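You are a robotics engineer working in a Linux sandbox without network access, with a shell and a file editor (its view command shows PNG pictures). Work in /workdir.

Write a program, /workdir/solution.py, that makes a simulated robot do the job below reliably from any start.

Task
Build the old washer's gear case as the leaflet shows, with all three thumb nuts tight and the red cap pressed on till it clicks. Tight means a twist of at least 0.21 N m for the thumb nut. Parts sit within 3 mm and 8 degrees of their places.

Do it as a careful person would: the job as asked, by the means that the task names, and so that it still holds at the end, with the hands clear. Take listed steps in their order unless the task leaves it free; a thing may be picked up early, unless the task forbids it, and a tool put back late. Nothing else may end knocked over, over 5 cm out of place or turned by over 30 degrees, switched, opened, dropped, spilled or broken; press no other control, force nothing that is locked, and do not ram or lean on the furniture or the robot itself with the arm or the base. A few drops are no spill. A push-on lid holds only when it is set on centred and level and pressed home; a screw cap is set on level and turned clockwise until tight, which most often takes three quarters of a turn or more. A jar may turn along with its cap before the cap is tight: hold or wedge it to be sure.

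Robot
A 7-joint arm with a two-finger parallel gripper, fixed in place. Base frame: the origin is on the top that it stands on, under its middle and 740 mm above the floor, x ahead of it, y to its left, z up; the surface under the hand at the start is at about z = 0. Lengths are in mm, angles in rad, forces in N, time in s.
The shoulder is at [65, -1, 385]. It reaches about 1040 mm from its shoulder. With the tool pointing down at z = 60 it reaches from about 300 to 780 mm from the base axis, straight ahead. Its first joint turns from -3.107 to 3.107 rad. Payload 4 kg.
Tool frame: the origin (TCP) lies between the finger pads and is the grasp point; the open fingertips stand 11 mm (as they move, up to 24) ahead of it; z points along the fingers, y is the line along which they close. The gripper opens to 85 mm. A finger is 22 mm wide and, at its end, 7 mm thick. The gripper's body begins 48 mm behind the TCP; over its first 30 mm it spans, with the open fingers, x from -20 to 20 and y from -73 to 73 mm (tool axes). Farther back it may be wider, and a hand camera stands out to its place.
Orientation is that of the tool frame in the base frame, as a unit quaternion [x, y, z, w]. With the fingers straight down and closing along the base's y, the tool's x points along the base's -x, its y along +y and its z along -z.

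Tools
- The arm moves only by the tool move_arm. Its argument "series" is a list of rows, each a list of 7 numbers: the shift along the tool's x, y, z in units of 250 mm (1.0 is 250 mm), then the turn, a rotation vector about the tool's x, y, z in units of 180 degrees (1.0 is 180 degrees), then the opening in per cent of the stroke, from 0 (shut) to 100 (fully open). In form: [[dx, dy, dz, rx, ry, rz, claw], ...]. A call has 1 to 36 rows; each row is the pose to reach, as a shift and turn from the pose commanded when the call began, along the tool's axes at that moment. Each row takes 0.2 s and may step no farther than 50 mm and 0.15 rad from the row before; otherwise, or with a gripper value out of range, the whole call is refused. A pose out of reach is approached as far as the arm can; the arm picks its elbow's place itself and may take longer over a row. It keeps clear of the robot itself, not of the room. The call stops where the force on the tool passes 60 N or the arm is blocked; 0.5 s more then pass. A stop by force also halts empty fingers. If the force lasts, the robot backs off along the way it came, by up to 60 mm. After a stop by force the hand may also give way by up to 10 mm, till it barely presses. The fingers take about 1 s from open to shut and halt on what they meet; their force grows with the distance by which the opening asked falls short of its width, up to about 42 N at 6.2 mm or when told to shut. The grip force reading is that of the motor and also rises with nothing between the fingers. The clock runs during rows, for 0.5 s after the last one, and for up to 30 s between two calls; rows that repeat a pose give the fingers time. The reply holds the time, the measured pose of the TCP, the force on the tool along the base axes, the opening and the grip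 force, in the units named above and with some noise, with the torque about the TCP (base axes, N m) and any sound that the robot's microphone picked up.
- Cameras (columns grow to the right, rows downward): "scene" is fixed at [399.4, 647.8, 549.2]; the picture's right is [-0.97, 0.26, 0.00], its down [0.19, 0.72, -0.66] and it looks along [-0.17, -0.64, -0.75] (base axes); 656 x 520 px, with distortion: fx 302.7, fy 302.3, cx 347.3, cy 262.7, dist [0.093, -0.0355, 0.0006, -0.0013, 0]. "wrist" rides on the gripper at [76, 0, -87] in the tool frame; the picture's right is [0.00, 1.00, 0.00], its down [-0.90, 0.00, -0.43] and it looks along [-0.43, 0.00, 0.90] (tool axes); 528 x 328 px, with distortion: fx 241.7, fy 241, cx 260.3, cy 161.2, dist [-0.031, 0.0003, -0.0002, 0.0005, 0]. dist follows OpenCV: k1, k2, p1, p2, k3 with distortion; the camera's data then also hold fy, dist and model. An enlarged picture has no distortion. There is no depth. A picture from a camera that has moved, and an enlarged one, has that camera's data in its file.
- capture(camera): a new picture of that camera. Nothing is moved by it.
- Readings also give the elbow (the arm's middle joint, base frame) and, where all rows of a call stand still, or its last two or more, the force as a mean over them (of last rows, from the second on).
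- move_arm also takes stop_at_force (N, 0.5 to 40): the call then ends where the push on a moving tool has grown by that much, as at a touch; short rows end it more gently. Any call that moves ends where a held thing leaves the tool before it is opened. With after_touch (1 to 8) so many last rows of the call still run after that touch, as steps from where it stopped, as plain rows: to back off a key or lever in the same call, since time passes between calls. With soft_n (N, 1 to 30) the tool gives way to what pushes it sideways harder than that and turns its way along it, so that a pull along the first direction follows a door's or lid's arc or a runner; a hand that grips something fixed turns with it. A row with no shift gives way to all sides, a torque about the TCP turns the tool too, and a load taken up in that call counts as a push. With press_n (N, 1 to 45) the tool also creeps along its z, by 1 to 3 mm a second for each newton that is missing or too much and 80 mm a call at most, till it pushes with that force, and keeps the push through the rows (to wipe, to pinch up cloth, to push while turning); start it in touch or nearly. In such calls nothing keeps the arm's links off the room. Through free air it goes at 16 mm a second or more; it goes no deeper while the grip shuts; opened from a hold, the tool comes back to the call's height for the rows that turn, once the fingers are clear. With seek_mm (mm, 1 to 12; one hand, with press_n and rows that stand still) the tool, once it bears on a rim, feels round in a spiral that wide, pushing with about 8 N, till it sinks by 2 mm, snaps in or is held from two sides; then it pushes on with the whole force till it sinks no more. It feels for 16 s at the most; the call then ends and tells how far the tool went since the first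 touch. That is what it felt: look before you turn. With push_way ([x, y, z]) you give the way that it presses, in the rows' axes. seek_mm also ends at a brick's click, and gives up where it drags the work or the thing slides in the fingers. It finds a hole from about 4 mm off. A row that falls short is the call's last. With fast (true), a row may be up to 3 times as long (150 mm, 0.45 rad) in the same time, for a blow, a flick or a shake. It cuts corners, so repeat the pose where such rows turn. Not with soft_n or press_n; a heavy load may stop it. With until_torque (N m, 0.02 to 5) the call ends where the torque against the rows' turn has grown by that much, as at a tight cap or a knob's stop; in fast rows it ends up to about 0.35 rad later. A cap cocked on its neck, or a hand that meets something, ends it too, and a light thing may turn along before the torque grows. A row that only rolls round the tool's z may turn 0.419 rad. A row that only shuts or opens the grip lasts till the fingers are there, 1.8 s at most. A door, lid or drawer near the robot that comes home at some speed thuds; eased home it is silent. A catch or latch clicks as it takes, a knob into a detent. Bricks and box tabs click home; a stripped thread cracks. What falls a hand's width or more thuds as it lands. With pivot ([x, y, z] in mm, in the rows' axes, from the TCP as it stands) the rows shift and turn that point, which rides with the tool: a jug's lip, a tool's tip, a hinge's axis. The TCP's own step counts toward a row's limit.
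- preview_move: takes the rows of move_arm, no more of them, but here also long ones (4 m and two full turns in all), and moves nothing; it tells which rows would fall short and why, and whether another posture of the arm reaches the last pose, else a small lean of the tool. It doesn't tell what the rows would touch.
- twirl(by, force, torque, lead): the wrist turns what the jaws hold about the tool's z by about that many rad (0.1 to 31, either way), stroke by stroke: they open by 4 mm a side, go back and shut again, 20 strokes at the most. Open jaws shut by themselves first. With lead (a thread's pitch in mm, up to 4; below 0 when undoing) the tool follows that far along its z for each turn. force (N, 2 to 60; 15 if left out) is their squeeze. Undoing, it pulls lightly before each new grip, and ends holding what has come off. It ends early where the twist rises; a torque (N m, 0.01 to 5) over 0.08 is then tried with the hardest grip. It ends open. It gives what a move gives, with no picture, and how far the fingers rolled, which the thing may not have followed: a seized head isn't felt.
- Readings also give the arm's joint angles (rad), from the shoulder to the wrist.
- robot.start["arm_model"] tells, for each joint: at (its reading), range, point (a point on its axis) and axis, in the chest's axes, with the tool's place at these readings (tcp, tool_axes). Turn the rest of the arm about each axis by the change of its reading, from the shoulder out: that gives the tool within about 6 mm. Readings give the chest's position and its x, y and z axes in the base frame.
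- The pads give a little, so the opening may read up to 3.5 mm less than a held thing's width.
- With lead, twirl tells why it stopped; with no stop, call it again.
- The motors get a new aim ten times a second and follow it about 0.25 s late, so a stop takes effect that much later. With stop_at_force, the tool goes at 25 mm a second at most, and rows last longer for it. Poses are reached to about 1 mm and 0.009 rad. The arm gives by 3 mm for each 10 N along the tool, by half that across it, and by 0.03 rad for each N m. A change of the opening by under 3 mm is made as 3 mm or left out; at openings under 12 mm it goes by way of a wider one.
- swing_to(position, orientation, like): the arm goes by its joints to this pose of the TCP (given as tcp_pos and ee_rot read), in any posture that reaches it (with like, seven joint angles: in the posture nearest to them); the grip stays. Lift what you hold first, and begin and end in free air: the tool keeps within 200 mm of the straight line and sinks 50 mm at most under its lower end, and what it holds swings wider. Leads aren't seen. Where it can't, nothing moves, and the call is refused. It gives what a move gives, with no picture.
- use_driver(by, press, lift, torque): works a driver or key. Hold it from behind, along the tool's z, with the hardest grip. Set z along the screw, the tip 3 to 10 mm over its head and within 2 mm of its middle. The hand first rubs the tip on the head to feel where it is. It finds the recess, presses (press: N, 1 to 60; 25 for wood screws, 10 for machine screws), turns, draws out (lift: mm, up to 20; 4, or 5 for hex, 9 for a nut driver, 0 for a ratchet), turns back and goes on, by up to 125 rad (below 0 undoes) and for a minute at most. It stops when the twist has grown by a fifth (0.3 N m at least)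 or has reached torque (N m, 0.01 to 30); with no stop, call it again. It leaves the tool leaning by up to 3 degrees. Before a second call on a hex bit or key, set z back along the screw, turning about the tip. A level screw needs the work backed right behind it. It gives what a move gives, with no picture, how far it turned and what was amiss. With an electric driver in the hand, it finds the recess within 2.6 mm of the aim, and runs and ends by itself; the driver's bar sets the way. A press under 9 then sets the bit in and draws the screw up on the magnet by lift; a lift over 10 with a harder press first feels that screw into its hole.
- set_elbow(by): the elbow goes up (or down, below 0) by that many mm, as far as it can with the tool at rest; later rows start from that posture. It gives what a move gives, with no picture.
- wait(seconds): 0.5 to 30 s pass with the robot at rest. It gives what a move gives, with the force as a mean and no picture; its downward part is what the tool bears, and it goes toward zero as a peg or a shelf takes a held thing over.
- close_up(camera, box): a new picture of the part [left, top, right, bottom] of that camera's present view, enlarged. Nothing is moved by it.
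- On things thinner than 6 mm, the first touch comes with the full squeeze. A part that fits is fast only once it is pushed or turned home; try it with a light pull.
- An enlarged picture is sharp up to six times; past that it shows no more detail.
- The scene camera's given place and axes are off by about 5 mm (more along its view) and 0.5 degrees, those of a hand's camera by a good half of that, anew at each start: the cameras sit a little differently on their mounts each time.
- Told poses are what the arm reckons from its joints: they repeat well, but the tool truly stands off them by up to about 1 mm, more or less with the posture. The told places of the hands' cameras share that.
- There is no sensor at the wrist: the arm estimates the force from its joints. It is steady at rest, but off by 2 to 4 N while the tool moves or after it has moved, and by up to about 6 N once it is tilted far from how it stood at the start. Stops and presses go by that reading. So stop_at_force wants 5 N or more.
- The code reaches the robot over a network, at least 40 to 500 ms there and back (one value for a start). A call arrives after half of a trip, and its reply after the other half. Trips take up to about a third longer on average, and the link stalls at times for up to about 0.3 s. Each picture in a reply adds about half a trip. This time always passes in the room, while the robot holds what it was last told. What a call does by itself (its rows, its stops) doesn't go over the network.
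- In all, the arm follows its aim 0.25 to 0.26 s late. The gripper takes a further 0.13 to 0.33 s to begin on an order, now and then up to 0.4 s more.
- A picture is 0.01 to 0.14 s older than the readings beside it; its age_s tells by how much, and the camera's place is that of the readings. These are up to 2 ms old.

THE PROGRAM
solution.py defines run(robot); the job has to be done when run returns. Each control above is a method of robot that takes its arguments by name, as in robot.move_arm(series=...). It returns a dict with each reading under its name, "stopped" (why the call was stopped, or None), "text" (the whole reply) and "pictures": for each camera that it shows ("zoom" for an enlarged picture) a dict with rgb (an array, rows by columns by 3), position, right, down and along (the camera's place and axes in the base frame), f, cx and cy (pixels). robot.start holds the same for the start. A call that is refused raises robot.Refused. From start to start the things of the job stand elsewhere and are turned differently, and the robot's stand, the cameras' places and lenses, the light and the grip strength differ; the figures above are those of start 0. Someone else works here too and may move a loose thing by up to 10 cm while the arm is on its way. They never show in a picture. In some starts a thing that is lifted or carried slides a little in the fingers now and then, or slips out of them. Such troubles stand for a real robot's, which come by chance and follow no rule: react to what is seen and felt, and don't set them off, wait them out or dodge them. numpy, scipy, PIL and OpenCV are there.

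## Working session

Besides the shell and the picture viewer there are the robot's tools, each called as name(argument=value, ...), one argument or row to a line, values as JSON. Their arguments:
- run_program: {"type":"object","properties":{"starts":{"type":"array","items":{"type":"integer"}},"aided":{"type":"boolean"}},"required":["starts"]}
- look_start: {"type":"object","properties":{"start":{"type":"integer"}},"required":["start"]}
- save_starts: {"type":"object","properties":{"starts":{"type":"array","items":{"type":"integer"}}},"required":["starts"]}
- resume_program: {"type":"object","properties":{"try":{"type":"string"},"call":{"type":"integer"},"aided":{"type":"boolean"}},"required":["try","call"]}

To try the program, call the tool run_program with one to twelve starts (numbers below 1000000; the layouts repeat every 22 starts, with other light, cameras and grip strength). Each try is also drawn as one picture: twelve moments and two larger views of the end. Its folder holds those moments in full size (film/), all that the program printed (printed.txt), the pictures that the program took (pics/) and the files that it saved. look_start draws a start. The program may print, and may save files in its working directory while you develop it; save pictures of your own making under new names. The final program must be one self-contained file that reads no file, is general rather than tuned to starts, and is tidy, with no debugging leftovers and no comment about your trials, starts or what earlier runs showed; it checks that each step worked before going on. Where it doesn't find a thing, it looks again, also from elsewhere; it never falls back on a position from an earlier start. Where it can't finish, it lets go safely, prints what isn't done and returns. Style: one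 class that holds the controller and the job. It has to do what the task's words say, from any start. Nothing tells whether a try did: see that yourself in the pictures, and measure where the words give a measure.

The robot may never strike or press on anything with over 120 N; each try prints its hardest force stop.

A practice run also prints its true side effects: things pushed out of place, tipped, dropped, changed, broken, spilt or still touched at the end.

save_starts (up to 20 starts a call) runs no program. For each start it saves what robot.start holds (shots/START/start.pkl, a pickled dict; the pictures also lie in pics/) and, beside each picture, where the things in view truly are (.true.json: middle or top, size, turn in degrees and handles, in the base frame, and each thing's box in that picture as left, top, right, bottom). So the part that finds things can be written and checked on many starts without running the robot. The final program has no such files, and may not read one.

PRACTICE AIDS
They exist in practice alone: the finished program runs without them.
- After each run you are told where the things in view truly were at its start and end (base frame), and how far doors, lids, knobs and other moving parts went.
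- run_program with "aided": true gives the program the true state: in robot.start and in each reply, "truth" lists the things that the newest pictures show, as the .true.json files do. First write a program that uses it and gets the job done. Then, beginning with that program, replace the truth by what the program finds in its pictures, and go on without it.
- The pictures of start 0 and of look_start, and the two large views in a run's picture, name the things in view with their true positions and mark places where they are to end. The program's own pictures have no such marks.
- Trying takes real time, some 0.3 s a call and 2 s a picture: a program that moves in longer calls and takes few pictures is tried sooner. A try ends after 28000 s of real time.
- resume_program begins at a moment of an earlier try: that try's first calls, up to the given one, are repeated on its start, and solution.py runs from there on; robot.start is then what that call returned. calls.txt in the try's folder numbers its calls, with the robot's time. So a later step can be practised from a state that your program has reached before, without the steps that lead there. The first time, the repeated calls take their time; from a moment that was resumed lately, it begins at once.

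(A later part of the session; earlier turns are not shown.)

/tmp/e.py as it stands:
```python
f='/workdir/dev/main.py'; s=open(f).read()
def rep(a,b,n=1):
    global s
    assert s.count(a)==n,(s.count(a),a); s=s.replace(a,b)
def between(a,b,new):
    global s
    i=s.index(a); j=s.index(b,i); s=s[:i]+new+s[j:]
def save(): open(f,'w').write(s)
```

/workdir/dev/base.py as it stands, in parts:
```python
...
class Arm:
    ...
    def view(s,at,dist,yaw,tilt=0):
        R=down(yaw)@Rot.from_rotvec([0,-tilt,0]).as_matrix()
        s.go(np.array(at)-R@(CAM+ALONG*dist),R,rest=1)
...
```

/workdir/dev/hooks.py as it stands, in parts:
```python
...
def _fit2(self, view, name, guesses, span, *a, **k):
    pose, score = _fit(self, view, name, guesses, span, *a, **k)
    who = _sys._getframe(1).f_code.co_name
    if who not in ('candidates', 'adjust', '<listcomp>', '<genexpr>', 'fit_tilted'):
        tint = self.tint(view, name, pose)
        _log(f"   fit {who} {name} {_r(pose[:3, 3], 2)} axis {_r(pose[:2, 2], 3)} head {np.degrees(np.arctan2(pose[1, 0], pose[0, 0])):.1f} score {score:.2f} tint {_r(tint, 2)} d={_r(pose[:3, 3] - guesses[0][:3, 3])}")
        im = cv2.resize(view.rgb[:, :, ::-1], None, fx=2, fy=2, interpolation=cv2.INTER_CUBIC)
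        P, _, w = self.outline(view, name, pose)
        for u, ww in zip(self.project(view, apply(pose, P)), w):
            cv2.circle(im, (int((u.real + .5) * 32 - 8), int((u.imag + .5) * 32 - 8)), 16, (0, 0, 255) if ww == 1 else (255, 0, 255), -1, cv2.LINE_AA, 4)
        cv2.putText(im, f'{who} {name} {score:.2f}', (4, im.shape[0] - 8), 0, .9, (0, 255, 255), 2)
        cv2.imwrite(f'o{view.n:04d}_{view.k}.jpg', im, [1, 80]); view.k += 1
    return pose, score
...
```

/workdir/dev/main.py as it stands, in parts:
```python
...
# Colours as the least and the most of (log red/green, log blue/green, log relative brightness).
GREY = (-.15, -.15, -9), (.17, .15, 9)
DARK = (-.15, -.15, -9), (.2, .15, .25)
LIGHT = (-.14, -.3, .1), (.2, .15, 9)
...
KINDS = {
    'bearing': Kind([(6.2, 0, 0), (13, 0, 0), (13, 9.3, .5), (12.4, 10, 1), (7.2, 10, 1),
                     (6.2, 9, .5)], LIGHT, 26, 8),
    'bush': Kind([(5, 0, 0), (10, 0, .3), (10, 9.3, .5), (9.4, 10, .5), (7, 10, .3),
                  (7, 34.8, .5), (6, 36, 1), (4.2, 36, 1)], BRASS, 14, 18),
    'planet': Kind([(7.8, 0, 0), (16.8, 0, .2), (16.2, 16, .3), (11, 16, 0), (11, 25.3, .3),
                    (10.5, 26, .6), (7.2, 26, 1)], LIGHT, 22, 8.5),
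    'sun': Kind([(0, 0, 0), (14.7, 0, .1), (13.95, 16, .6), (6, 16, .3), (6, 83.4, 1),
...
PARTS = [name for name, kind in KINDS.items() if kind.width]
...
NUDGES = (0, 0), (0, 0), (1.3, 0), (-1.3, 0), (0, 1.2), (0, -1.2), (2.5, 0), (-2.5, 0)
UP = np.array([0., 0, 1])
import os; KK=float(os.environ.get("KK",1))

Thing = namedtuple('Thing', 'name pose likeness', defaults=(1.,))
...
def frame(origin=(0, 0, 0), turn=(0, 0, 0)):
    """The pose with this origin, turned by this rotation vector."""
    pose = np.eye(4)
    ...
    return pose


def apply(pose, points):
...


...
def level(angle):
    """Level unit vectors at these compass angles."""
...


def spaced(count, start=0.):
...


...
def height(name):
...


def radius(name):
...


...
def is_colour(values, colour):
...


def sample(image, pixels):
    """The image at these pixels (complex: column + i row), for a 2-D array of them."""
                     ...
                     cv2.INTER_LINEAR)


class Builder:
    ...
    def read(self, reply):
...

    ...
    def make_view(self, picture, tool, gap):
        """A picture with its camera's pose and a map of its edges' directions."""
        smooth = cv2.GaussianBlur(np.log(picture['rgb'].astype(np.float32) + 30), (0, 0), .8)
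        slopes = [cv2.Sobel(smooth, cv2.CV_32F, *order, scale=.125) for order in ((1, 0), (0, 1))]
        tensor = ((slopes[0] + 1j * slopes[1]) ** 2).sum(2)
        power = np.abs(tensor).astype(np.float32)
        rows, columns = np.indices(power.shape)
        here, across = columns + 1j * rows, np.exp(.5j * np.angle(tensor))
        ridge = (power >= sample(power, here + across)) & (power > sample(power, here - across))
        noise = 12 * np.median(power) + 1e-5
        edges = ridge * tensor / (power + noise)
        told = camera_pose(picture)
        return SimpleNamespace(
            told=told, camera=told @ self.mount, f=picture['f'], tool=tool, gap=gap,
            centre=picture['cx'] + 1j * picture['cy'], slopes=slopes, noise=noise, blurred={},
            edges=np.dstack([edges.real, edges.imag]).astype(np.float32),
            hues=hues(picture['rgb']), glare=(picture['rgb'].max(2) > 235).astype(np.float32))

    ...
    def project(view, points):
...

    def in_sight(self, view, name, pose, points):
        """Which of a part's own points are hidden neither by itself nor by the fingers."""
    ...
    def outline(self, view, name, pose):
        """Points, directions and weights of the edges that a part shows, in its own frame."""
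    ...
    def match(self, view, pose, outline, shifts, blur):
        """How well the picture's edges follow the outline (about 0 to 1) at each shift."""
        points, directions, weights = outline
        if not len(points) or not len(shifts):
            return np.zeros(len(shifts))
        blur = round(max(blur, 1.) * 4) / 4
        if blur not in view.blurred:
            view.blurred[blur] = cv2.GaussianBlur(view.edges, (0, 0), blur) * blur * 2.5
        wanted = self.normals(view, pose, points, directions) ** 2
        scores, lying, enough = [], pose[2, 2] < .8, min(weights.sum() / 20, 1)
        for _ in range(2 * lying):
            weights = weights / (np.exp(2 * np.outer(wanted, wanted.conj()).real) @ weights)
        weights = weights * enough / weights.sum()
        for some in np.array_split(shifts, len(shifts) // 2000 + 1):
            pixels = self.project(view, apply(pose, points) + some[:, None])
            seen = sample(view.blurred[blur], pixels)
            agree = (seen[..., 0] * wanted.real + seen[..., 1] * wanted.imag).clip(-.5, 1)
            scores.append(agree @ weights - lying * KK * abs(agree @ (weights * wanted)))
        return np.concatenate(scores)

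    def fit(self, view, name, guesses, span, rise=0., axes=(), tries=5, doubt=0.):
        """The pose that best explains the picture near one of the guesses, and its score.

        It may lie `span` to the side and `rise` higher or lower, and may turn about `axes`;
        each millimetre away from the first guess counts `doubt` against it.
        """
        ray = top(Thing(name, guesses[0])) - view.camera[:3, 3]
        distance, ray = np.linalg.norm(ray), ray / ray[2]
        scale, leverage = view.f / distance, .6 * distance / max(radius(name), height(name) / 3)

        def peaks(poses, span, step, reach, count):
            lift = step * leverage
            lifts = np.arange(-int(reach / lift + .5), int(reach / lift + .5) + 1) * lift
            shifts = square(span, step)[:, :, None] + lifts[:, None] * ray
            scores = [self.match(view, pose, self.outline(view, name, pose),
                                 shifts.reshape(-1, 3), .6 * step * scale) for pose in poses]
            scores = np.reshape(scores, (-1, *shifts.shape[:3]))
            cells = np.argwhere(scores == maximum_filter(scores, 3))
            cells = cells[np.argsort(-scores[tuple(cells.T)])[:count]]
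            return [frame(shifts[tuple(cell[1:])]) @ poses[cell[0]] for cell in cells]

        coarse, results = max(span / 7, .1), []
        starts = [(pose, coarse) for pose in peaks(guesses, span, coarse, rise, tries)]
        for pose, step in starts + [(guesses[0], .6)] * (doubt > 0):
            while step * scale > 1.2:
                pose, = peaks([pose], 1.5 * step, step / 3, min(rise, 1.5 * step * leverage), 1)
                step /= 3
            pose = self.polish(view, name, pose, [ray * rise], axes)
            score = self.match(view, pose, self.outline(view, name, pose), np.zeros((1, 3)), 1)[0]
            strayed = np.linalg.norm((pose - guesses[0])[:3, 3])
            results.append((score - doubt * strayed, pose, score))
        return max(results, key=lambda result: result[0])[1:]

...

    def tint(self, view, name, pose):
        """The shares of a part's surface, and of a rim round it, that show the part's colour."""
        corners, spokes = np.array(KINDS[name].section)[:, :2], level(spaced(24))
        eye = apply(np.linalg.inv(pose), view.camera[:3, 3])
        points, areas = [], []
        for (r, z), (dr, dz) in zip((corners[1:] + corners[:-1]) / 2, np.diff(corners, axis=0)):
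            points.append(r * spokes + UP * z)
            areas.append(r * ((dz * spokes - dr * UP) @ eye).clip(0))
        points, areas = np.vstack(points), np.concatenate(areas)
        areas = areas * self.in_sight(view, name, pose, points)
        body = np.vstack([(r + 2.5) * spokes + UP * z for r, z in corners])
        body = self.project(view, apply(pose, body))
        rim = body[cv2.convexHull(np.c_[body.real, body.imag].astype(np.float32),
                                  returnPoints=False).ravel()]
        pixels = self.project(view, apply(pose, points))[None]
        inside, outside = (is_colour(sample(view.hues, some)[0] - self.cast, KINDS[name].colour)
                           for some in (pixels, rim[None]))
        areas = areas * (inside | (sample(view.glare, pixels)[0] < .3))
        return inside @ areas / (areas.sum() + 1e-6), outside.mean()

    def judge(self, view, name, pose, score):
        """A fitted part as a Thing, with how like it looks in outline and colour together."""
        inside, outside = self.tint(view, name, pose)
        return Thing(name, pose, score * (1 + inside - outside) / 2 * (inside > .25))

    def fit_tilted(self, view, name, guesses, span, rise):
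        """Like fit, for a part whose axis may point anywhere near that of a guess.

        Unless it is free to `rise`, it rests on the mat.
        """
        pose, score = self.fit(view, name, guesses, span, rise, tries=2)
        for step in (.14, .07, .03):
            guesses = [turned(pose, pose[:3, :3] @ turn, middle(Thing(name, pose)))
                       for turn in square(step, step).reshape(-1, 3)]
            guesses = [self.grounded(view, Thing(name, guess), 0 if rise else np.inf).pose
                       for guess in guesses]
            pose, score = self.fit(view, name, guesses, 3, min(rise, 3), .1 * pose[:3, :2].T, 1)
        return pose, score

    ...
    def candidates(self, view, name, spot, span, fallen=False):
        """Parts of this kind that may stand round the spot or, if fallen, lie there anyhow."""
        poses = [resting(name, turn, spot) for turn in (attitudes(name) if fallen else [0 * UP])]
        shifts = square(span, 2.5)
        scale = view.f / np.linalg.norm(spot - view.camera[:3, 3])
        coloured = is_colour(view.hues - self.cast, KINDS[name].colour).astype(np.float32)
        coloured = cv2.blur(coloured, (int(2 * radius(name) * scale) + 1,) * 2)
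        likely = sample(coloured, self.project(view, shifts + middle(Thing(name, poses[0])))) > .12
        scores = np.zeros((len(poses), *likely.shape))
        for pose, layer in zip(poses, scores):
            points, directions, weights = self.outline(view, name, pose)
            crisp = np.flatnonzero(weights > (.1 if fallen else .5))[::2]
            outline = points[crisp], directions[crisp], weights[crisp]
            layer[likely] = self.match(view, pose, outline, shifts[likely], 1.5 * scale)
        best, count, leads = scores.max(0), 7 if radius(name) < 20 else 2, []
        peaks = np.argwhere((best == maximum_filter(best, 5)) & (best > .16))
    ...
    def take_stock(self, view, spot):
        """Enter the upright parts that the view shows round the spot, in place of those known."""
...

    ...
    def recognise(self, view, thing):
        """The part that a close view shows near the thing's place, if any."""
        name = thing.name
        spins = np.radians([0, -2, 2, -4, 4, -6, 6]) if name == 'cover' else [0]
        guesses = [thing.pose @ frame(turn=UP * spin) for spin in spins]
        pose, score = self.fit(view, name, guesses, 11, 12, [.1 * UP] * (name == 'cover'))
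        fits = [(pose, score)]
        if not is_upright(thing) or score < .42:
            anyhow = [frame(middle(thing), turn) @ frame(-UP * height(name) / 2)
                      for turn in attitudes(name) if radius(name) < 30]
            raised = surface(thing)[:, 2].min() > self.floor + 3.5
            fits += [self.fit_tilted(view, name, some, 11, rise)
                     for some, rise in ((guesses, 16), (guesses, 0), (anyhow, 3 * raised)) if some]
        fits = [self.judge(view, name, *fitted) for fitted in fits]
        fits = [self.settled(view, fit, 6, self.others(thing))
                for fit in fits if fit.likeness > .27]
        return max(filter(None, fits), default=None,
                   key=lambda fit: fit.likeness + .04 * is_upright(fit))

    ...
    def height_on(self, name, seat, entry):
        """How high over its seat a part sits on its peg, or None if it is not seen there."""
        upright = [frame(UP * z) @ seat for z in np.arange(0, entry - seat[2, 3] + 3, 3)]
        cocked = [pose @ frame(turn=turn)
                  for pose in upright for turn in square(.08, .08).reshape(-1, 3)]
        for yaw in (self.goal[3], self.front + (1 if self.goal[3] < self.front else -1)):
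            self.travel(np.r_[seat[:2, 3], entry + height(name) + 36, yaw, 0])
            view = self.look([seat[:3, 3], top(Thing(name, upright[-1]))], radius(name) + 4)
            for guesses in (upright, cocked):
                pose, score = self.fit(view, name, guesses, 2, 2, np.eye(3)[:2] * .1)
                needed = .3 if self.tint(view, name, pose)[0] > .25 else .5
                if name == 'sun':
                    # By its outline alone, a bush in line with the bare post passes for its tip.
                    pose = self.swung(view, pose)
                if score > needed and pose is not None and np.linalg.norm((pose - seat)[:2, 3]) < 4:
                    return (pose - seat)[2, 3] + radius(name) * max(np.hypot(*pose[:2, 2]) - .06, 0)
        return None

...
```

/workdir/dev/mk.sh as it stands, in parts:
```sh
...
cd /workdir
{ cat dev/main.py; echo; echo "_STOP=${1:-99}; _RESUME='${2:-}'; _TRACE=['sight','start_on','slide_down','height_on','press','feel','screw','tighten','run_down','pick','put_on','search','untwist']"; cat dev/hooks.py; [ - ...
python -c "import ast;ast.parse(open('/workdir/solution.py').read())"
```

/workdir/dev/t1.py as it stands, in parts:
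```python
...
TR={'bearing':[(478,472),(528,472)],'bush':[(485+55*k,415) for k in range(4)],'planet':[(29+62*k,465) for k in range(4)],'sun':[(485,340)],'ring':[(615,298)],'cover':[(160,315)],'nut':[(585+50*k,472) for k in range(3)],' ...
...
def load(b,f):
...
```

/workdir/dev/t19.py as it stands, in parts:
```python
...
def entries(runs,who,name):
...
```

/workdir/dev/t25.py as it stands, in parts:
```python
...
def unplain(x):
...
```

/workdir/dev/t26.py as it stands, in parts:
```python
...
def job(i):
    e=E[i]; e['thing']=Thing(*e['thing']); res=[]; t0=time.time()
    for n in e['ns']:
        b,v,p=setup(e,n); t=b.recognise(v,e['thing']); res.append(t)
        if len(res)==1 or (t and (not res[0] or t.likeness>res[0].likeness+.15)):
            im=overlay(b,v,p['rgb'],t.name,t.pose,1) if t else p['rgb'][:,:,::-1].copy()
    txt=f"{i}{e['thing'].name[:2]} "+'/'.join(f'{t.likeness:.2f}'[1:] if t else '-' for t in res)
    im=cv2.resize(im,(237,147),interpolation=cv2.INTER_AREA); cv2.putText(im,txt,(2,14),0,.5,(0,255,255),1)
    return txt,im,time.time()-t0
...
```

```bash
cd /workdir && python - <<'E'
exec(open('/tmp/e.py').read())
rep('for fit in fits if fit.likeness > .27]','for fit in fits if fit.likeness > TH]')
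rep('KK=float(os.environ.get("KK",1))','KK=float(os.environ.get("KK",1)); TH=float(os.environ.get("TH",.27))')
save()
s=open('dev/t26.py').read()
s=s.replace("res.append(t)\n","res.append(t); tints.append('(%d,%d)'%tuple(np.round(np.array(b.tint(v,t.name,t.pose))*9.49)) if t else '')\n").replace("res=[];","res=[]; tints=[];")
s=s.replace("f'{t.likeness:.2f}'[1:] if t else '-' for t in res","f'{t.likeness:.2f}'[1:]+k if t else '-' for t,k in zip(res,tints)")
open('dev/t26.py','w').write(s)
E
export OMP_NUM_THREADS=1 OPENBLAS_NUM_THREADS=1; TH=.08 KK=0 python dev/t26.py T F
```

```text
T 3su .40(8,2); 10su .37(9,2)/.35(8,3); 12su .36(8,2)/.40(8,3); 24su -/-; 25su -/-; 28ca .26(9,0)/.35(7,0); 34pl .47(9,1); 40pl .44(9,1); 50bu .73(8,0); 51su .36(8,1); 58su .37(7,1)/.42(9,1); 86su .31(9,5); 88su .16(3,4); 89ca .47(8,0); 90bu .15(3,1)/.22(6,1); 93bu .13(6,2)/.24(6,2); 96bu .16(3,1)/.21(4,1); 99su .45(9,3); 106su .42(9,3); 115su .33(9,6); 117ca .63(9,0); 118pl -; 126pl .38(8,1); 132pl .36(7,1); 135pl .45(9,2); 136pl .45(9,2); 137pl .48(7,0); 138su .34(8,1); 140ca -/.37(9,0); 144ca .29(8,0)/.40(9,0); 145ca .21(6,0)/.35(7,0); 146bu .46(8,0); 152bu .46(8,0); 155bu .28(8,1); 157bu .80(8,0); 158su .29(8,4)/.22(8,4); 160su -/.51(8,2); 161pl .39(8,0); 162pl .40(8,0); 163su .34(7,0)/.40(7,0); 192bu .45(9,2); 194bu .87(9,0); 195bu .34(9,1); 198su .34(8,1); 203su .43(8,0); 205su .32(8,3); 208su .27(6,0); 214su .26(7,1); 215su .17(7,2)/.24(4,0); 227su .28(7,0)/.33(6,0); 234su .19(7,0)/.20(7,0); 250su .28(7,0); 252su .34(8,1)/.28(8,3); 254su -/.30(6,3); 346nu .15(4,1)/.29(7,0); 351nu .16(4,1)/.22(5,0); 407nu .18(5,0)/.22(5,0); 429nu .29(6,0)/.30(7,0); 430nu .31(7,0)/.28(6,0) | mean s 2.4
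F 0su .12(8,8)/.16(9,9); 7su .21(7,9)/.10(9,7); 14su .09(5,9)/.09(6,9); 18su .13(7,5)/.11(6,7); 69su .13(9,8)/.18(9,8); 74su .14(9,9)/.23(9,7); 82su -/.19(9,9); 130pl -/.24(7,9); 183nu .11(6,5)/.10(5,6); 185nu .09(7,8)/.14(9,9); 197su -/.23(8,9); 202su .08(8,7)/.19(9,8); 211su .10(9,7)/.22(8,6); 216su .17(7,9)/.24(8,9); 222su .15(8,8)/-; 224su -/.21(7,8); 225su -/-; 229su .14(9,8)/.23(9,7); 231su .31(7,0)/.42(9,0); 232su .29(7,0)/.27(3,0); 233su -/-; 239su .10(5,9)/.26(7,8); 241su .21(8,7)/.20(8,4); 245su -/-; 249su .12(8,7)/.13(5,9); 255be -/-; 257be .11(6,3)/.10(5,6); 258be .12(4,5)/.26(7,3); 259be -/.21(8,1); 261be .10(6,4); 262be .17(9,6); 264be .16(7,2)/.19(7,3); 267be .18(8,2); 271be .12(4,3); 272be .16(8,4)/.16(4,2); 276be .17(9,5); 277be .13(6,0)/.24(8,2); 278be .17(8,3)/.26(8,2); 284be .15(9,7); 287be .15(7,1)/.29(9,3); 291be .11(8,1)/.24(9,2); 298be .18(9,2); 301be .09(6,4)/.36(7,1); 302be .13(7,5)/.42(7,1); 303be .12(4,3)/.16(5,5); 308be -/.19(8,1); 313be .28(9,1); 317be -; 318be .27(9,0); 326be .17(9,3)/.17(9,2); 334be -/.20(7,4); 342be .09(5,3)/.22(7,2); 347nu .11(9,5)/.12(9,9); 350nu -/-; 354nu -/.12(7,3); 357nu .09(9,6)/-; 365nu .16(5,1)/.12(7,1); 367nu .12(5,2)/-; 369nu .10(3,4)/.24(3,2); 374nu -/-; 380nu .13(9,6)/.19(8,3); 383nu -/-; 386nu .10(9,9)/-; 396nu -/.10(7,2); 404nu .12(4,4)/-; 413nu .13(7,2)/.19(8,3); 416nu .13(7,2)/.20(8,3); 420nu .15(7,2)/.18(8,4); 423nu -/.09(6,4) | mean s 3.1
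```

View /tmp/rT.png

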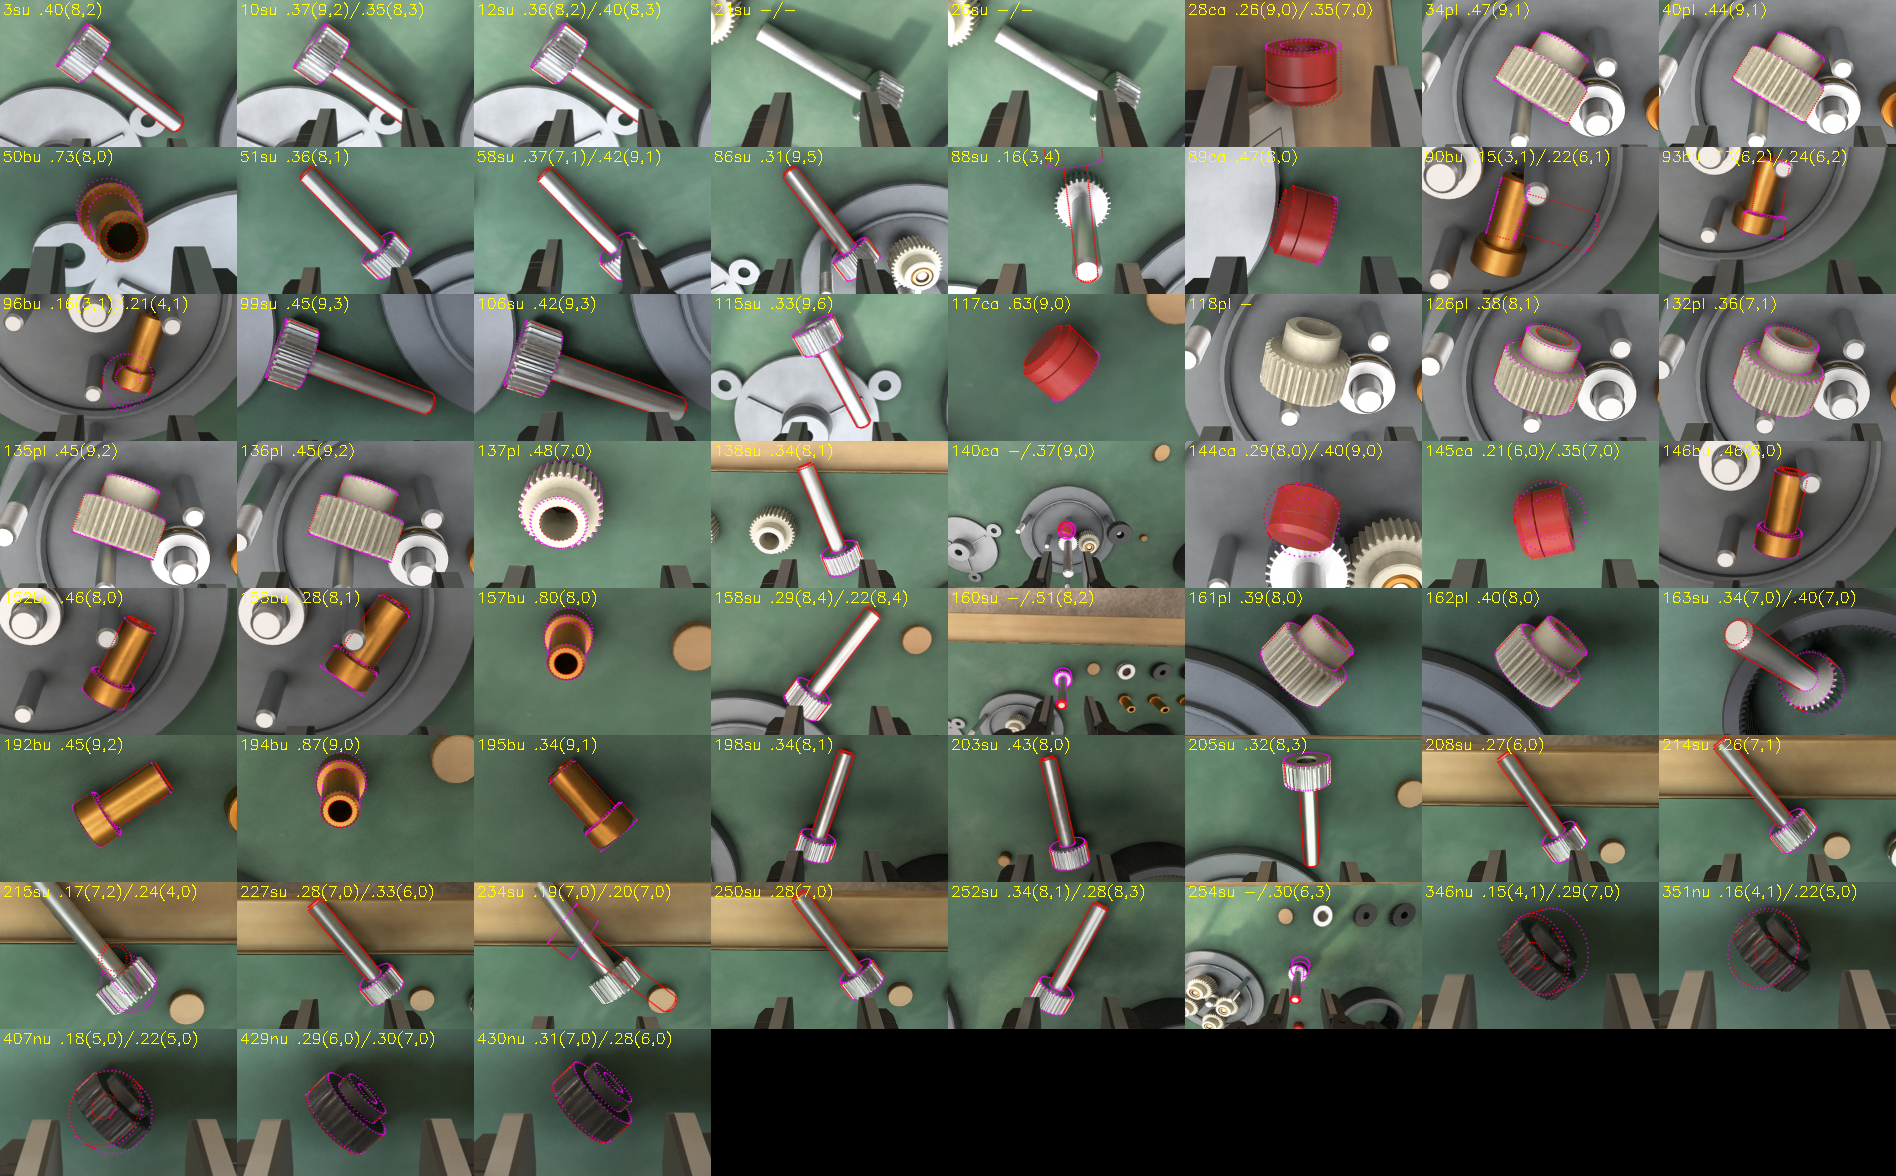

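```bash
cd /workdir && python - <<'E'
exec(open('/tmp/e.py').read())
between("    def tint(self","    def judge(",'''    def coloured(self, view, name):
        """A map of where the view shows a part's colour."""
        if name not in view.maps:
            view.maps[name] = np.float32(is_colour(view.hues - self.cast, KINDS[name].colour))
        return view.maps[name]

    def tint(self, view, name, pose, shifts=STILL):
        """At each shift, the shares of a part's surface and of a rim round it in its colour."""
        corners, spokes = np.array(KINDS[name].section)[:, :2], level(spaced(24))
        eye = apply(np.linalg.inv(pose), view.camera[:3, 3])
        points, areas = [], []
        for (start, end), share in product(zip(corners, corners[1:]), (.25, .75)):
            (r, z), (dr, dz) = start + share * (end - start), end - start
            points.append(r * spokes + UP * z)
            areas.append(r * ((dz * spokes - dr * UP) @ eye).clip(0))
        points, areas = np.vstack(points), np.concatenate(areas)
        points, areas = points[areas > 0], areas[areas > 0]
        areas = areas * self.in_sight(view, name, pose, points)
        rim = np.vstack([(r + 2.5) * spokes + UP * (z + 4 * z / height(name) - 2)
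                         for r, z in corners])
        body = self.project(view, apply(pose, rim))
        rim = rim[cv2.convexHull(np.float32([body.real, body.imag]).T, returnPoints=False).ravel()]
        on, around = (self.project(view, apply(pose, some) + shifts[:, None])
                      for some in (points, rim))
        inside, outside = (sample(self.coloured(view, name), some) for some in (on, around))
        telling = np.maximum(inside, 1 - sample(view.glare, on))
        return inside @ areas / (telling @ areas + 1e-6), outside.mean(1)

''')
rep("        inside, outside = self.tint(view, name, pose)\n","        (inside,), (outside,) = self.tint(view, name, pose)\n")
rep("UP = np.array([0., 0, 1])\n","UP = np.array([0., 0, 1])\nSTILL = np.zeros((1, 3))\n")
rep("self.outline(view, name, pose), np.zeros((1, 3)), 1)[0]","self.outline(view, name, pose), STILL, 1)[0]")
s=s.replace('view.blurred','view.maps').replace('blurred={}','maps={}')
rep('''        coloured = is_colour(view.hues - self.cast, KINDS[name].colour).astype(np.float32)
        coloured = cv2.blur(coloured, (int(2 * radius(name) * scale) + 1,) * 2)
''','''        coloured = cv2.blur(self.coloured(view, name), (int(2 * radius(name) * scale) + 1,) * 2)
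''')
rep("tries=5, doubt=0.):","tries=5, doubt=0., colour=0.):")
rep('''        def peaks(poses, span, step, reach, count):''','''        def rate(pose, shifts, blur):
            score = self.match(view, pose, self.outline(view, name, pose), shifts, blur)
            return score, colour and colour * np.subtract(*self.tint(view, name, pose, shifts))

        def peaks(poses, span, step, reach, count):''')
rep('''            scores = [self.match(view, pose, self.outline(view, name, pose),
                                 shifts.reshape(-1, 3), .6 * step * scale) for pose in poses]
''','''            scores = [sum(rate(pose, shifts.reshape(-1, 3), .6 * step * scale)) for pose in poses]
''')
rep('''            score = self.match(view, pose, self.outline(view, name, pose), STILL, 1)[0]
            strayed = np.linalg.norm((pose - guesses[0])[:3, 3])
            results.append((score - doubt * strayed, pose, score))
''','''            (score,), tint = rate(pose, STILL, 1)
            strayed = np.linalg.norm((pose - guesses[0])[:3, 3])
            results.append((score + tint - doubt * strayed, pose, score))
''')
rep("guesses, span, rise, tries=2)","guesses, span, rise, tries=2, colour=CW)")
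rep("min(rise, 3), .1 * pose[:3, :2].T, 1)","min(rise, 3), .1 * pose[:3, :2].T, 1, colour=CW2)")
rep('KK=float(os.environ.get("KK",1))','KK=float(os.environ.get("KK",0)); CW=float(os.environ.get("CW",1)); CW2=float(os.environ.get("CW2",0)); NB=int(os.environ.get("NB",2))')
rep("range(2 * lying)","range(NB * lying)")
save()
s=open('dev/t26.py').read()
s=s.replace("np.array(b.tint(v,t.name,t.pose))*9.49","np.ravel(b.tint(v,t.name,t.pose))*9.49")
open('dev/t26.py','w').write(s)
s=open('dev/hooks.py').read()
s=s.replace("tint = self.tint(view, name, pose)","tint = np.ravel(self.tint(view, name, pose))")
open('dev/hooks.py','w').write(s)
E
cat > /tmp/hu.py <<'E'
import sys; sys.path.insert(0,'/workdir/dev')
from t25 import *
import main
# hue percentiles on real parts, in close looks
acc={}
def grab(b,v,t):
    got=[]; old=main.sample
    def spy(im,px):
        got.append(px); return old(im,px)
    main.sample=spy; b.tint(v,t.name,t.pose); main.sample=old
    return old(v.hues,got[0])[0]-b.cast, old(v.hues,got[1])[0]-b.cast
for run,n,pos,ax,sc,d in [x+() for x in []]: pass
for name in PARTS:
    rows=[];rim=[];ti=[]
    for run,n,pos,ax,sc,d in entries(['025','027','028'],'recognise',name):
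        if sc<.4 or abs(ax).max()>0 or np.hypot(*d[:2])>6: continue
        b,v,p=lv(run,n); t=Thing(name,frame(pos)); h,o=grab(b,v,t); rows.append(np.median(h,0)); rim.append(np.median(o,0)); ti.append(np.ravel(b.tint(v,name,t.pose)))
    rows=np.array(rows); ti=np.array(ti); print(name,len(rows),'min',rows.min(0),'max',rows.max(0),'| rim',np.min(rim,0),np.max(rim,0),'inside',np.sort(ti[:,0])[:5],np.median(ti,0))
E
python /tmp/hu.py; export OMP_NUM_THREADS=1 OPENBLAS_NUM_THREADS=1; TH=.08 python dev/t26.py T
```

```text
bearing 61 min [-0.   -0.16 -0.13] max [ 0.1  -0.04  0.46] | rim [-0.24 -0.23 -0.2 ] [-0.16 -0.14  0.14] inside [0.08 0.11 0.14 0.17 0.22] [0.73 0.  ]
bush 137 min [ 0.25 -0.87 -0.34] max [ 0.49 -0.62  0.62] | rim [-0.26 -0.28 -0.29] [-0.16 -0.12  0.33] inside [0.83 0.84 0.85 0.86 0.86] [0.93 0.  ]
planet 146 min [-0.01 -0.22  0.22] max [ 0.12 -0.03  0.75] | rim [-0.23 -0.26 -0.27] [-0.11 -0.15  0.21] inside [0.43 0.48 0.48 0.48 0.49] [0.64 0.  ]
sun 39 min [-0.03 -0.12  0.05] max [ 0.08 -0.01  0.83] | rim [-0.22 -0.22 -0.32] [-0.14 -0.12 -0.02] inside [0.67 0.67 0.68 0.69 0.69] [0.72 0.03]
ring 23 min [-0.01 -0.08 -0.48] max [ 0.05 -0.02 -0.21] | rim [-0.23 -0.22 -0.18] [-0.14 -0.12 -0.05] inside [0.62 0.63 0.64 0.65 0.68] [0.73 0.11]
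cover 21 min [-0.05 -0.09 -0.18] max [0.05 0.03 0.4 ] | rim [-0.24 -0.18 -0.38] [-0.16 -0.1  -0.13] inside [0.98 0.99 0.99 0.99 0.99] [1.   0.21]
nut 68 min [-0.02 -0.15 -0.84] max [ 0.1  -0.02 -0.18] | rim [-0.25 -0.25 -0.57] [-0.17 -0.13  0.18] inside [0.64 0.64 0.66 0.67 0.73] [0.83 0.  ]
seal 22 min [-0.4   0.24 -0.13] max [-0.19  0.41  0.3 ] | rim [-0.25 -0.21 -0.29] [-0.15 -0.14 -0.04] inside [0.54 0.55 0.61 0.83 0.85] [0.94 0.  ]
pulley 21 min [-0.04 -0.09 -0.17] max [0.06 0.01 0.2 ] | rim [-0.23 -0.22 -0.38] [-0.16 -0.16 -0.11] inside [0.92 0.94 0.94 0.96 0.97] [1. 0.]
cap 21 min [ 0.67 -0.18  0.03] max [ 1.   -0.12  0.67] | rim [-0.19 -0.23 -0.21] [-0.14 -0.15 -0.1 ] inside [0.96 0.96 0.97 0.97 0.97] [0.97 0.  ]
T 3su .41(9,1); 10su .35(8,2)/.37(8,3); 12su .37(8,2)/.39(8,2); 24su -/-; 25su -/-; 28ca .26(9,0)/.34(8,0); 34pl .49(8,0); 40pl .45(8,0); 50bu .74(8,0); 51su .35(7,1); 58su .38(7,1)/.42(8,1); 86su .32(9,5); 88su .52(7,0); 89ca .48(8,0); 90bu .28(8,0)/.21(6,1); 93bu .15(6,0)/.27(6,0); 96bu .16(7,0)/.21(6,0); 99su .44(9,4); 106su .36(9,5); 115su .29(9,6); 117ca .63(9,0); 118pl -; 126pl .36(8,1); 132pl .35(7,2); 135pl .47(9,1); 136pl .48(9,1); 137pl .49(7,0); 138su .34(8,1); 140ca -/.40(8,0); 144ca -/.40(8,0); 145ca .53(9,0)/.49(9,0); 146bu .46(8,0); 152bu .47(8,0); 155bu .40(8,0); 157bu .82(9,0); 158su .27(8,4)/.26(8,4); 160su .12(7,3)/.47(7,3); 161pl .38(8,0); 162pl .39(7,0); 163su .36(7,0)/.41(8,1); 192bu .49(9,0); 194bu .86(9,0); 195bu .50(9,0); 198su .33(8,1); 203su .42(8,0); 205su .33(8,3); 208su .28(6,0); 214su .25(6,0); 215su .16(4,2)/.18(6,1); 227su .26(7,1)/.32(7,0); 234su .18(7,2)/.17(6,2); 250su .26(7,0); 252su .33(8,2)/.33(8,1); 254su .16(6,0)/.26(9,0); 346nu .26(5,0)/.30(7,0); 351nu .27(5,0)/.28(7,0); 407nu .30(6,0)/.25(7,0); 429nu .30(6,0)/.29(7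,0); 430nu .30(6,0)/.27(5,0) | mean s 3.3
```

```bash
cd /workdir && python - <<'E'
exec(open('/tmp/e.py').read())
between("GREY = (","RED = (",'''GREY = (-.1, -.25, -9), (.24, .15, 9)
DARK = (-.1, -.25, -9), (.24, .15, .25)
STEEL = (-.1, -.25, -.35), (.24, .15, 9)
CREAM = (-.1, -.33, 0), (.24, .15, 9)
''')
rep("(6.2, 9, .5)], LIGHT,","(6.2, 9, .5)], STEEL,")
rep("(7.2, 26, 1)], LIGHT,","(7.2, 26, 1)], CREAM,")
rep("needed = .3 if self.tint(view, name, pose)[0] > .25 else .5","needed = .3 if self.judge(view, name, pose, score).likeness else .5")
save()
E
cat > dev/t27.py <<'E'
# survey regression: true and false upright candidates
import sys; sys.path.insert(0,'/workdir/dev')
from t25 import *
from t1 import TR
from multiprocessing import Pool
cv2.setNumThreads(1)
def job(run):
    try: st=pickle.load(open(f"/workdir/runs/{run}/state01.pk",'rb'))[2]
    except: return run,[],''
    ns=[int(l.split()[0][1:]) for l in open(f'/workdir/runs/{run}/log.txt') if 'look<overview' in l][:3]
    out=[]; B=None
    for n in ns:
        b,v,p=lv(run,n)
        if B is None: B=b; B.__dict__.update({k:unplain(x) for k,x in st.items()}); B.loose=[]
        v.camera=v.told@B.mount; spot=np.r_[(v.tool[:3,3]-20*level(B.front))[:2],B.floor]
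        old=B.enter; got=[]
        B.enter=lambda found:(got.extend(found),old(found)); B.take_stock(v,spot); del B.enter
        for t in got:
            d=min(np.linalg.norm(t.pose[:2,3]-q) for q in TR[t.name]); out.append((t.name,d,round(float(t.likeness),2),t.pose[:2,3].round().astype(int).tolist()))
    bad=[(t.name,t.pose[:2,3].round().tolist(),round(t.likeness,2)) for t in B.loose if min(np.linalg.norm(t.pose[:2,3]-q) for q in TR[t.name])>8]
    return run,out,(len(B.loose),bad,min((round(t.likeness,2),t.name) for t in B.loose))
if __name__=='__main__':
    runs=[d.split('/')[-1] for d in sorted(sum([glob.glob(f'/workdir/runs/{r}_start*') for r in sys.argv[1:]],[]))]
    R=Pool(2).map(job,runs,1)
    print([(r[0][9:],r[2]) for r in R if r[2] and (r[2][0]!=19 or r[2][1])], 'least',sorted(r[2][2] for r in R if r[2])[:4])
    A=sum([r[1] for r in R],[])
    for n in PARTS:
        g=sorted(a[2] for a in A if a[0]==n and a[1]<6); f=sorted((a[2],a[3]) for a in A if a[0]==n and a[1]>radius(n)+8)[::-1]
        print(n,len(g),g[:3],np.median(g),'BAD',f[:4])
E
export OMP_NUM_THREADS=1 OPENBLAS_NUM_THREADS=1; python /tmp/hu.py | sed 's/min.*inside/ inside/'; time python dev/t27.py 025 027 028; TH=.08 python dev/t26.py T F
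```

```text
bearing 61  inside [0.77 0.79 0.79 0.8  0.8 ] [0.86 0.  ]
bush 137  inside [0.83 0.84 0.85 0.86 0.86] [0.93 0.  ]
planet 146  inside [0.52 0.54 0.54 0.55 0.55] [0.7 0. ]
sun 39  inside [0.67 0.7  0.7  0.7  0.7 ] [0.73 0.02]
ring 23  inside [0.79 0.86 0.86 0.86 0.89] [0.92 0.21]
cover 21  inside [0.97 0.98 0.98 0.99 0.99] [0.99 0.25]
nut 68  inside [0.82 0.83 0.83 0.84 0.84] [0.89 0.  ]
seal 22  inside [0.54 0.55 0.61 0.83 0.85] [0.94 0.  ]
pulley 21  inside [0.99 1.   1.   1.   1.  ] [1. 0.]
cap 21  inside [0.96 0.96 0.97 0.97 0.97] [0.97 0.  ]
[] least [(np.float64(0.33), 'planet'), (np.float64(0.33), 'planet'), (np.float64(0.37), 'planet'), (np.float64(0.4), 'planet')]
bearing 125 [0.2, 0.21, 0.21] 0.69 BAD [(0.43, [99, 351]), (0.43, [98, 351]), (0.42, [223, 351]), (0.42, [222, 351])]
bush 166 [0.45, 0.45, 0.46] 0.645 BAD [(0.11, [-43, 227]), (0.09, [-44, 226]), (0.06, [751, 291]), (0.06, [747, 274])]
planet 165 [0.23, 0.33, 0.33] 0.51 BAD [(0.28, [530, 469]), (0.28, [481, 470]), (0.28, [480, 470]), (0.28, [473, 470])]
sun 66 [0.44, 0.44, 0.45] 0.51 BAD [(0.47, [526, 471]), (0.4, [527, 472]), (0.4, [527, 471]), (0.4, [526, 470])]
ring 33 [0.47, 0.52, 0.54] 0.63 BAD [(0.34, [350, 352]), (0.29, [350, 353]), (0.29, [350, 352]), (0.29, [350, 352])]
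cover 33 [0.44, 0.45, 0.45] 0.49 BAD [(0.15, [349, 342]), (0.14, [350, 343]), (0.14, [350, 342]), (0.14, [350, 341])]
nut 99 [0.54, 0.54, 0.55] 0.76 BAD [(0.54, [527, 471]), (0.51, [528, 471]), (0.48, [526, 471]), (0.48, [159, 251])]
seal 31 [0.71, 0.72, 0.73] 0.77 BAD []
pulley 33 [0.62, 0.67, 0.7] 0.78 BAD [(0.26, [793, 211]), (0.19, [772, 250]), (0.19, [218, 466]), (0.19, [211, 464])]
cap 66 [0.6, 0.6, 0.61] 0.66 BAD []
T 3su .43(9,0); 10su .33(8,3)/.37(8,3); 12su .34(8,3)/.39(9,3); 24su -/-; 25su -/-; 28ca .26(9,0)/.34(8,0); 34pl .46(9,2); 40pl .39(9,3); 50bu .74(8,0); 51su .34(8,1); 58su .34(7,2)/.39(8,2); 86su .31(9,5); 88su .54(7,0); 89ca .48(8,0); 90bu .28(8,0)/.21(6,1); 93bu .15(6,0)/.27(6,0); 96bu .16(7,0)/.21(6,0); 99su .44(9,4); 106su .39(9,4); 115su .34(9,5); 117ca .63(9,0); 118pl -; 126pl .31(8,3); 132pl .33(8,3); 135pl .44(9,2); 136pl .43(9,3); 137pl .50(7,0); 138su .35(8,2); 140ca -/.40(8,0); 144ca -/.40(8,0); 145ca .53(9,0)/.49(9,0); 146bu .46(8,0); 152bu .47(8,0); 155bu .40(8,0); 157bu .82(9,0); 158su .28(8,4)/.27(8,3); 160su -/.53(8,2); 161pl .40(8,0); 162pl .41(8,0); 163su .35(8,1)/.43(8,0); 192bu .49(9,0); 194bu .86(9,0); 195bu .50(9,0); 198su .33(8,2); 203su .43(8,0); 205su .36(8,2); 208su .28(8,1); 214su .27(8,0); 215su .17(5,3)/.23(4,0); 227su .27(8,1)/.33(8,2); 234su .14(7,0)/.26(8,2); 250su .24(8,3); 252su .34(8,2)/.33(8,2); 254su .16(6,0)/.27(9,0); 346nu .33(9,0)/.32(9,0); 351nu .34(9,0)/.31(9,0); 407nu .34(8,0)/.28(9,0); 429nu .35(9,0)/.33(9,0); 430nu .35(9,0)/.31(7,0) | mean s 3.7
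F 0su .28(7,1)/.15(9,2); 7su .47(8,1)/.14(6,5); 14su .12(6,1)/.13(6,3); 18su .21(9,1)/.11(9,7); 69su .16(9,0)/.23(9,1); 74su .18(9,3)/.21(9,4); 82su .11(9,5)/.18(9,3); 130pl .33(9,4)/-; 183nu .12(8,3)/.20(9,6); 185nu .16(9,3)/.19(9,6); 197su .27(9,1)/.11(9,3); 202su .22(9,0)/.14(8,7); 211su .14(9,3)/.13(8,6); 216su .23(8,1)/.21(9,7); 222su .35(9,0)/.11(9,4); 224su .16(9,1)/.22(9,9); 225su .09(8,3)/.15(7,2); 229su .21(8,0)/.26(9,4); 231su .29(6,0)/.40(7,0); 232su .26(6,0)/.29(5,0); 233su .10(8,5)/.12(9,6); 239su .12(9,3)/.14(9,4); 241su .19(9,3)/.22(9,3); 245su -/.21(9,9); 249su .24(7,0)/.25(9,5); 255be -/-; 257be .14(9,2)/.21(9,1); 258be .23(8,2)/.24(9,2); 259be .25(9,1)/.19(9,4); 261be .20(9,2); 262be .20(9,3); 264be .15(9,4)/.18(8,3); 267be .16(6,2); 271be .14(6,0); 272be .13(4,3)/.15(9,4); 276be .15(9,4); 277be .16(7,3)/.23(9,3); 278be .18(9,0)/.20(8,3); 284be .18(9,2); 287be .16(7,3)/.28(8,3); 291be .26(9,1)/.25(9,1); 298be .26(9,1); 301be .18(8,6)/.35(9,4); 302be .15(8,5)/.40(9,4); 303be .16(9,4)/.22(9,3); 308be .17(8,3)/.22(9,4); 313be .14(9,1); 317be .19(9,5); 318be .18(9,4); 326be .15(9,2)/.20(9,2); 334be -/.15(6,4); 342be .20(8,2)/.19(9,5); 347nu .11(8,3)/.16(9,4); 350nu .08(8,8)/.12(9,7); 354nu .13(9,2)/.19(9,2); 357nu -/.09(2,0); 365nu .15(8,4)/.11(9,9); 367nu .14(9,3)/.12(9,9); 369nu .15(8,3)/.11(8,8); 374nu .12(8,4)/-; 380nu -/.23(8,1); 383nu -/.12(9,6); 386nu .11(9,8)/-; 396nu .16(7,0)/-; 404nu -/.10(2,2); 413nu .14(7,0)/.17(8,1); 416nu .19(7,0)/.22(8,1); 420nu -/.22(8,1); 423nu .08(9,5)/.09(9,6) | mean s 4.8
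real	1m1.706s
user	1m58.007s
sys	0m1.559s
```

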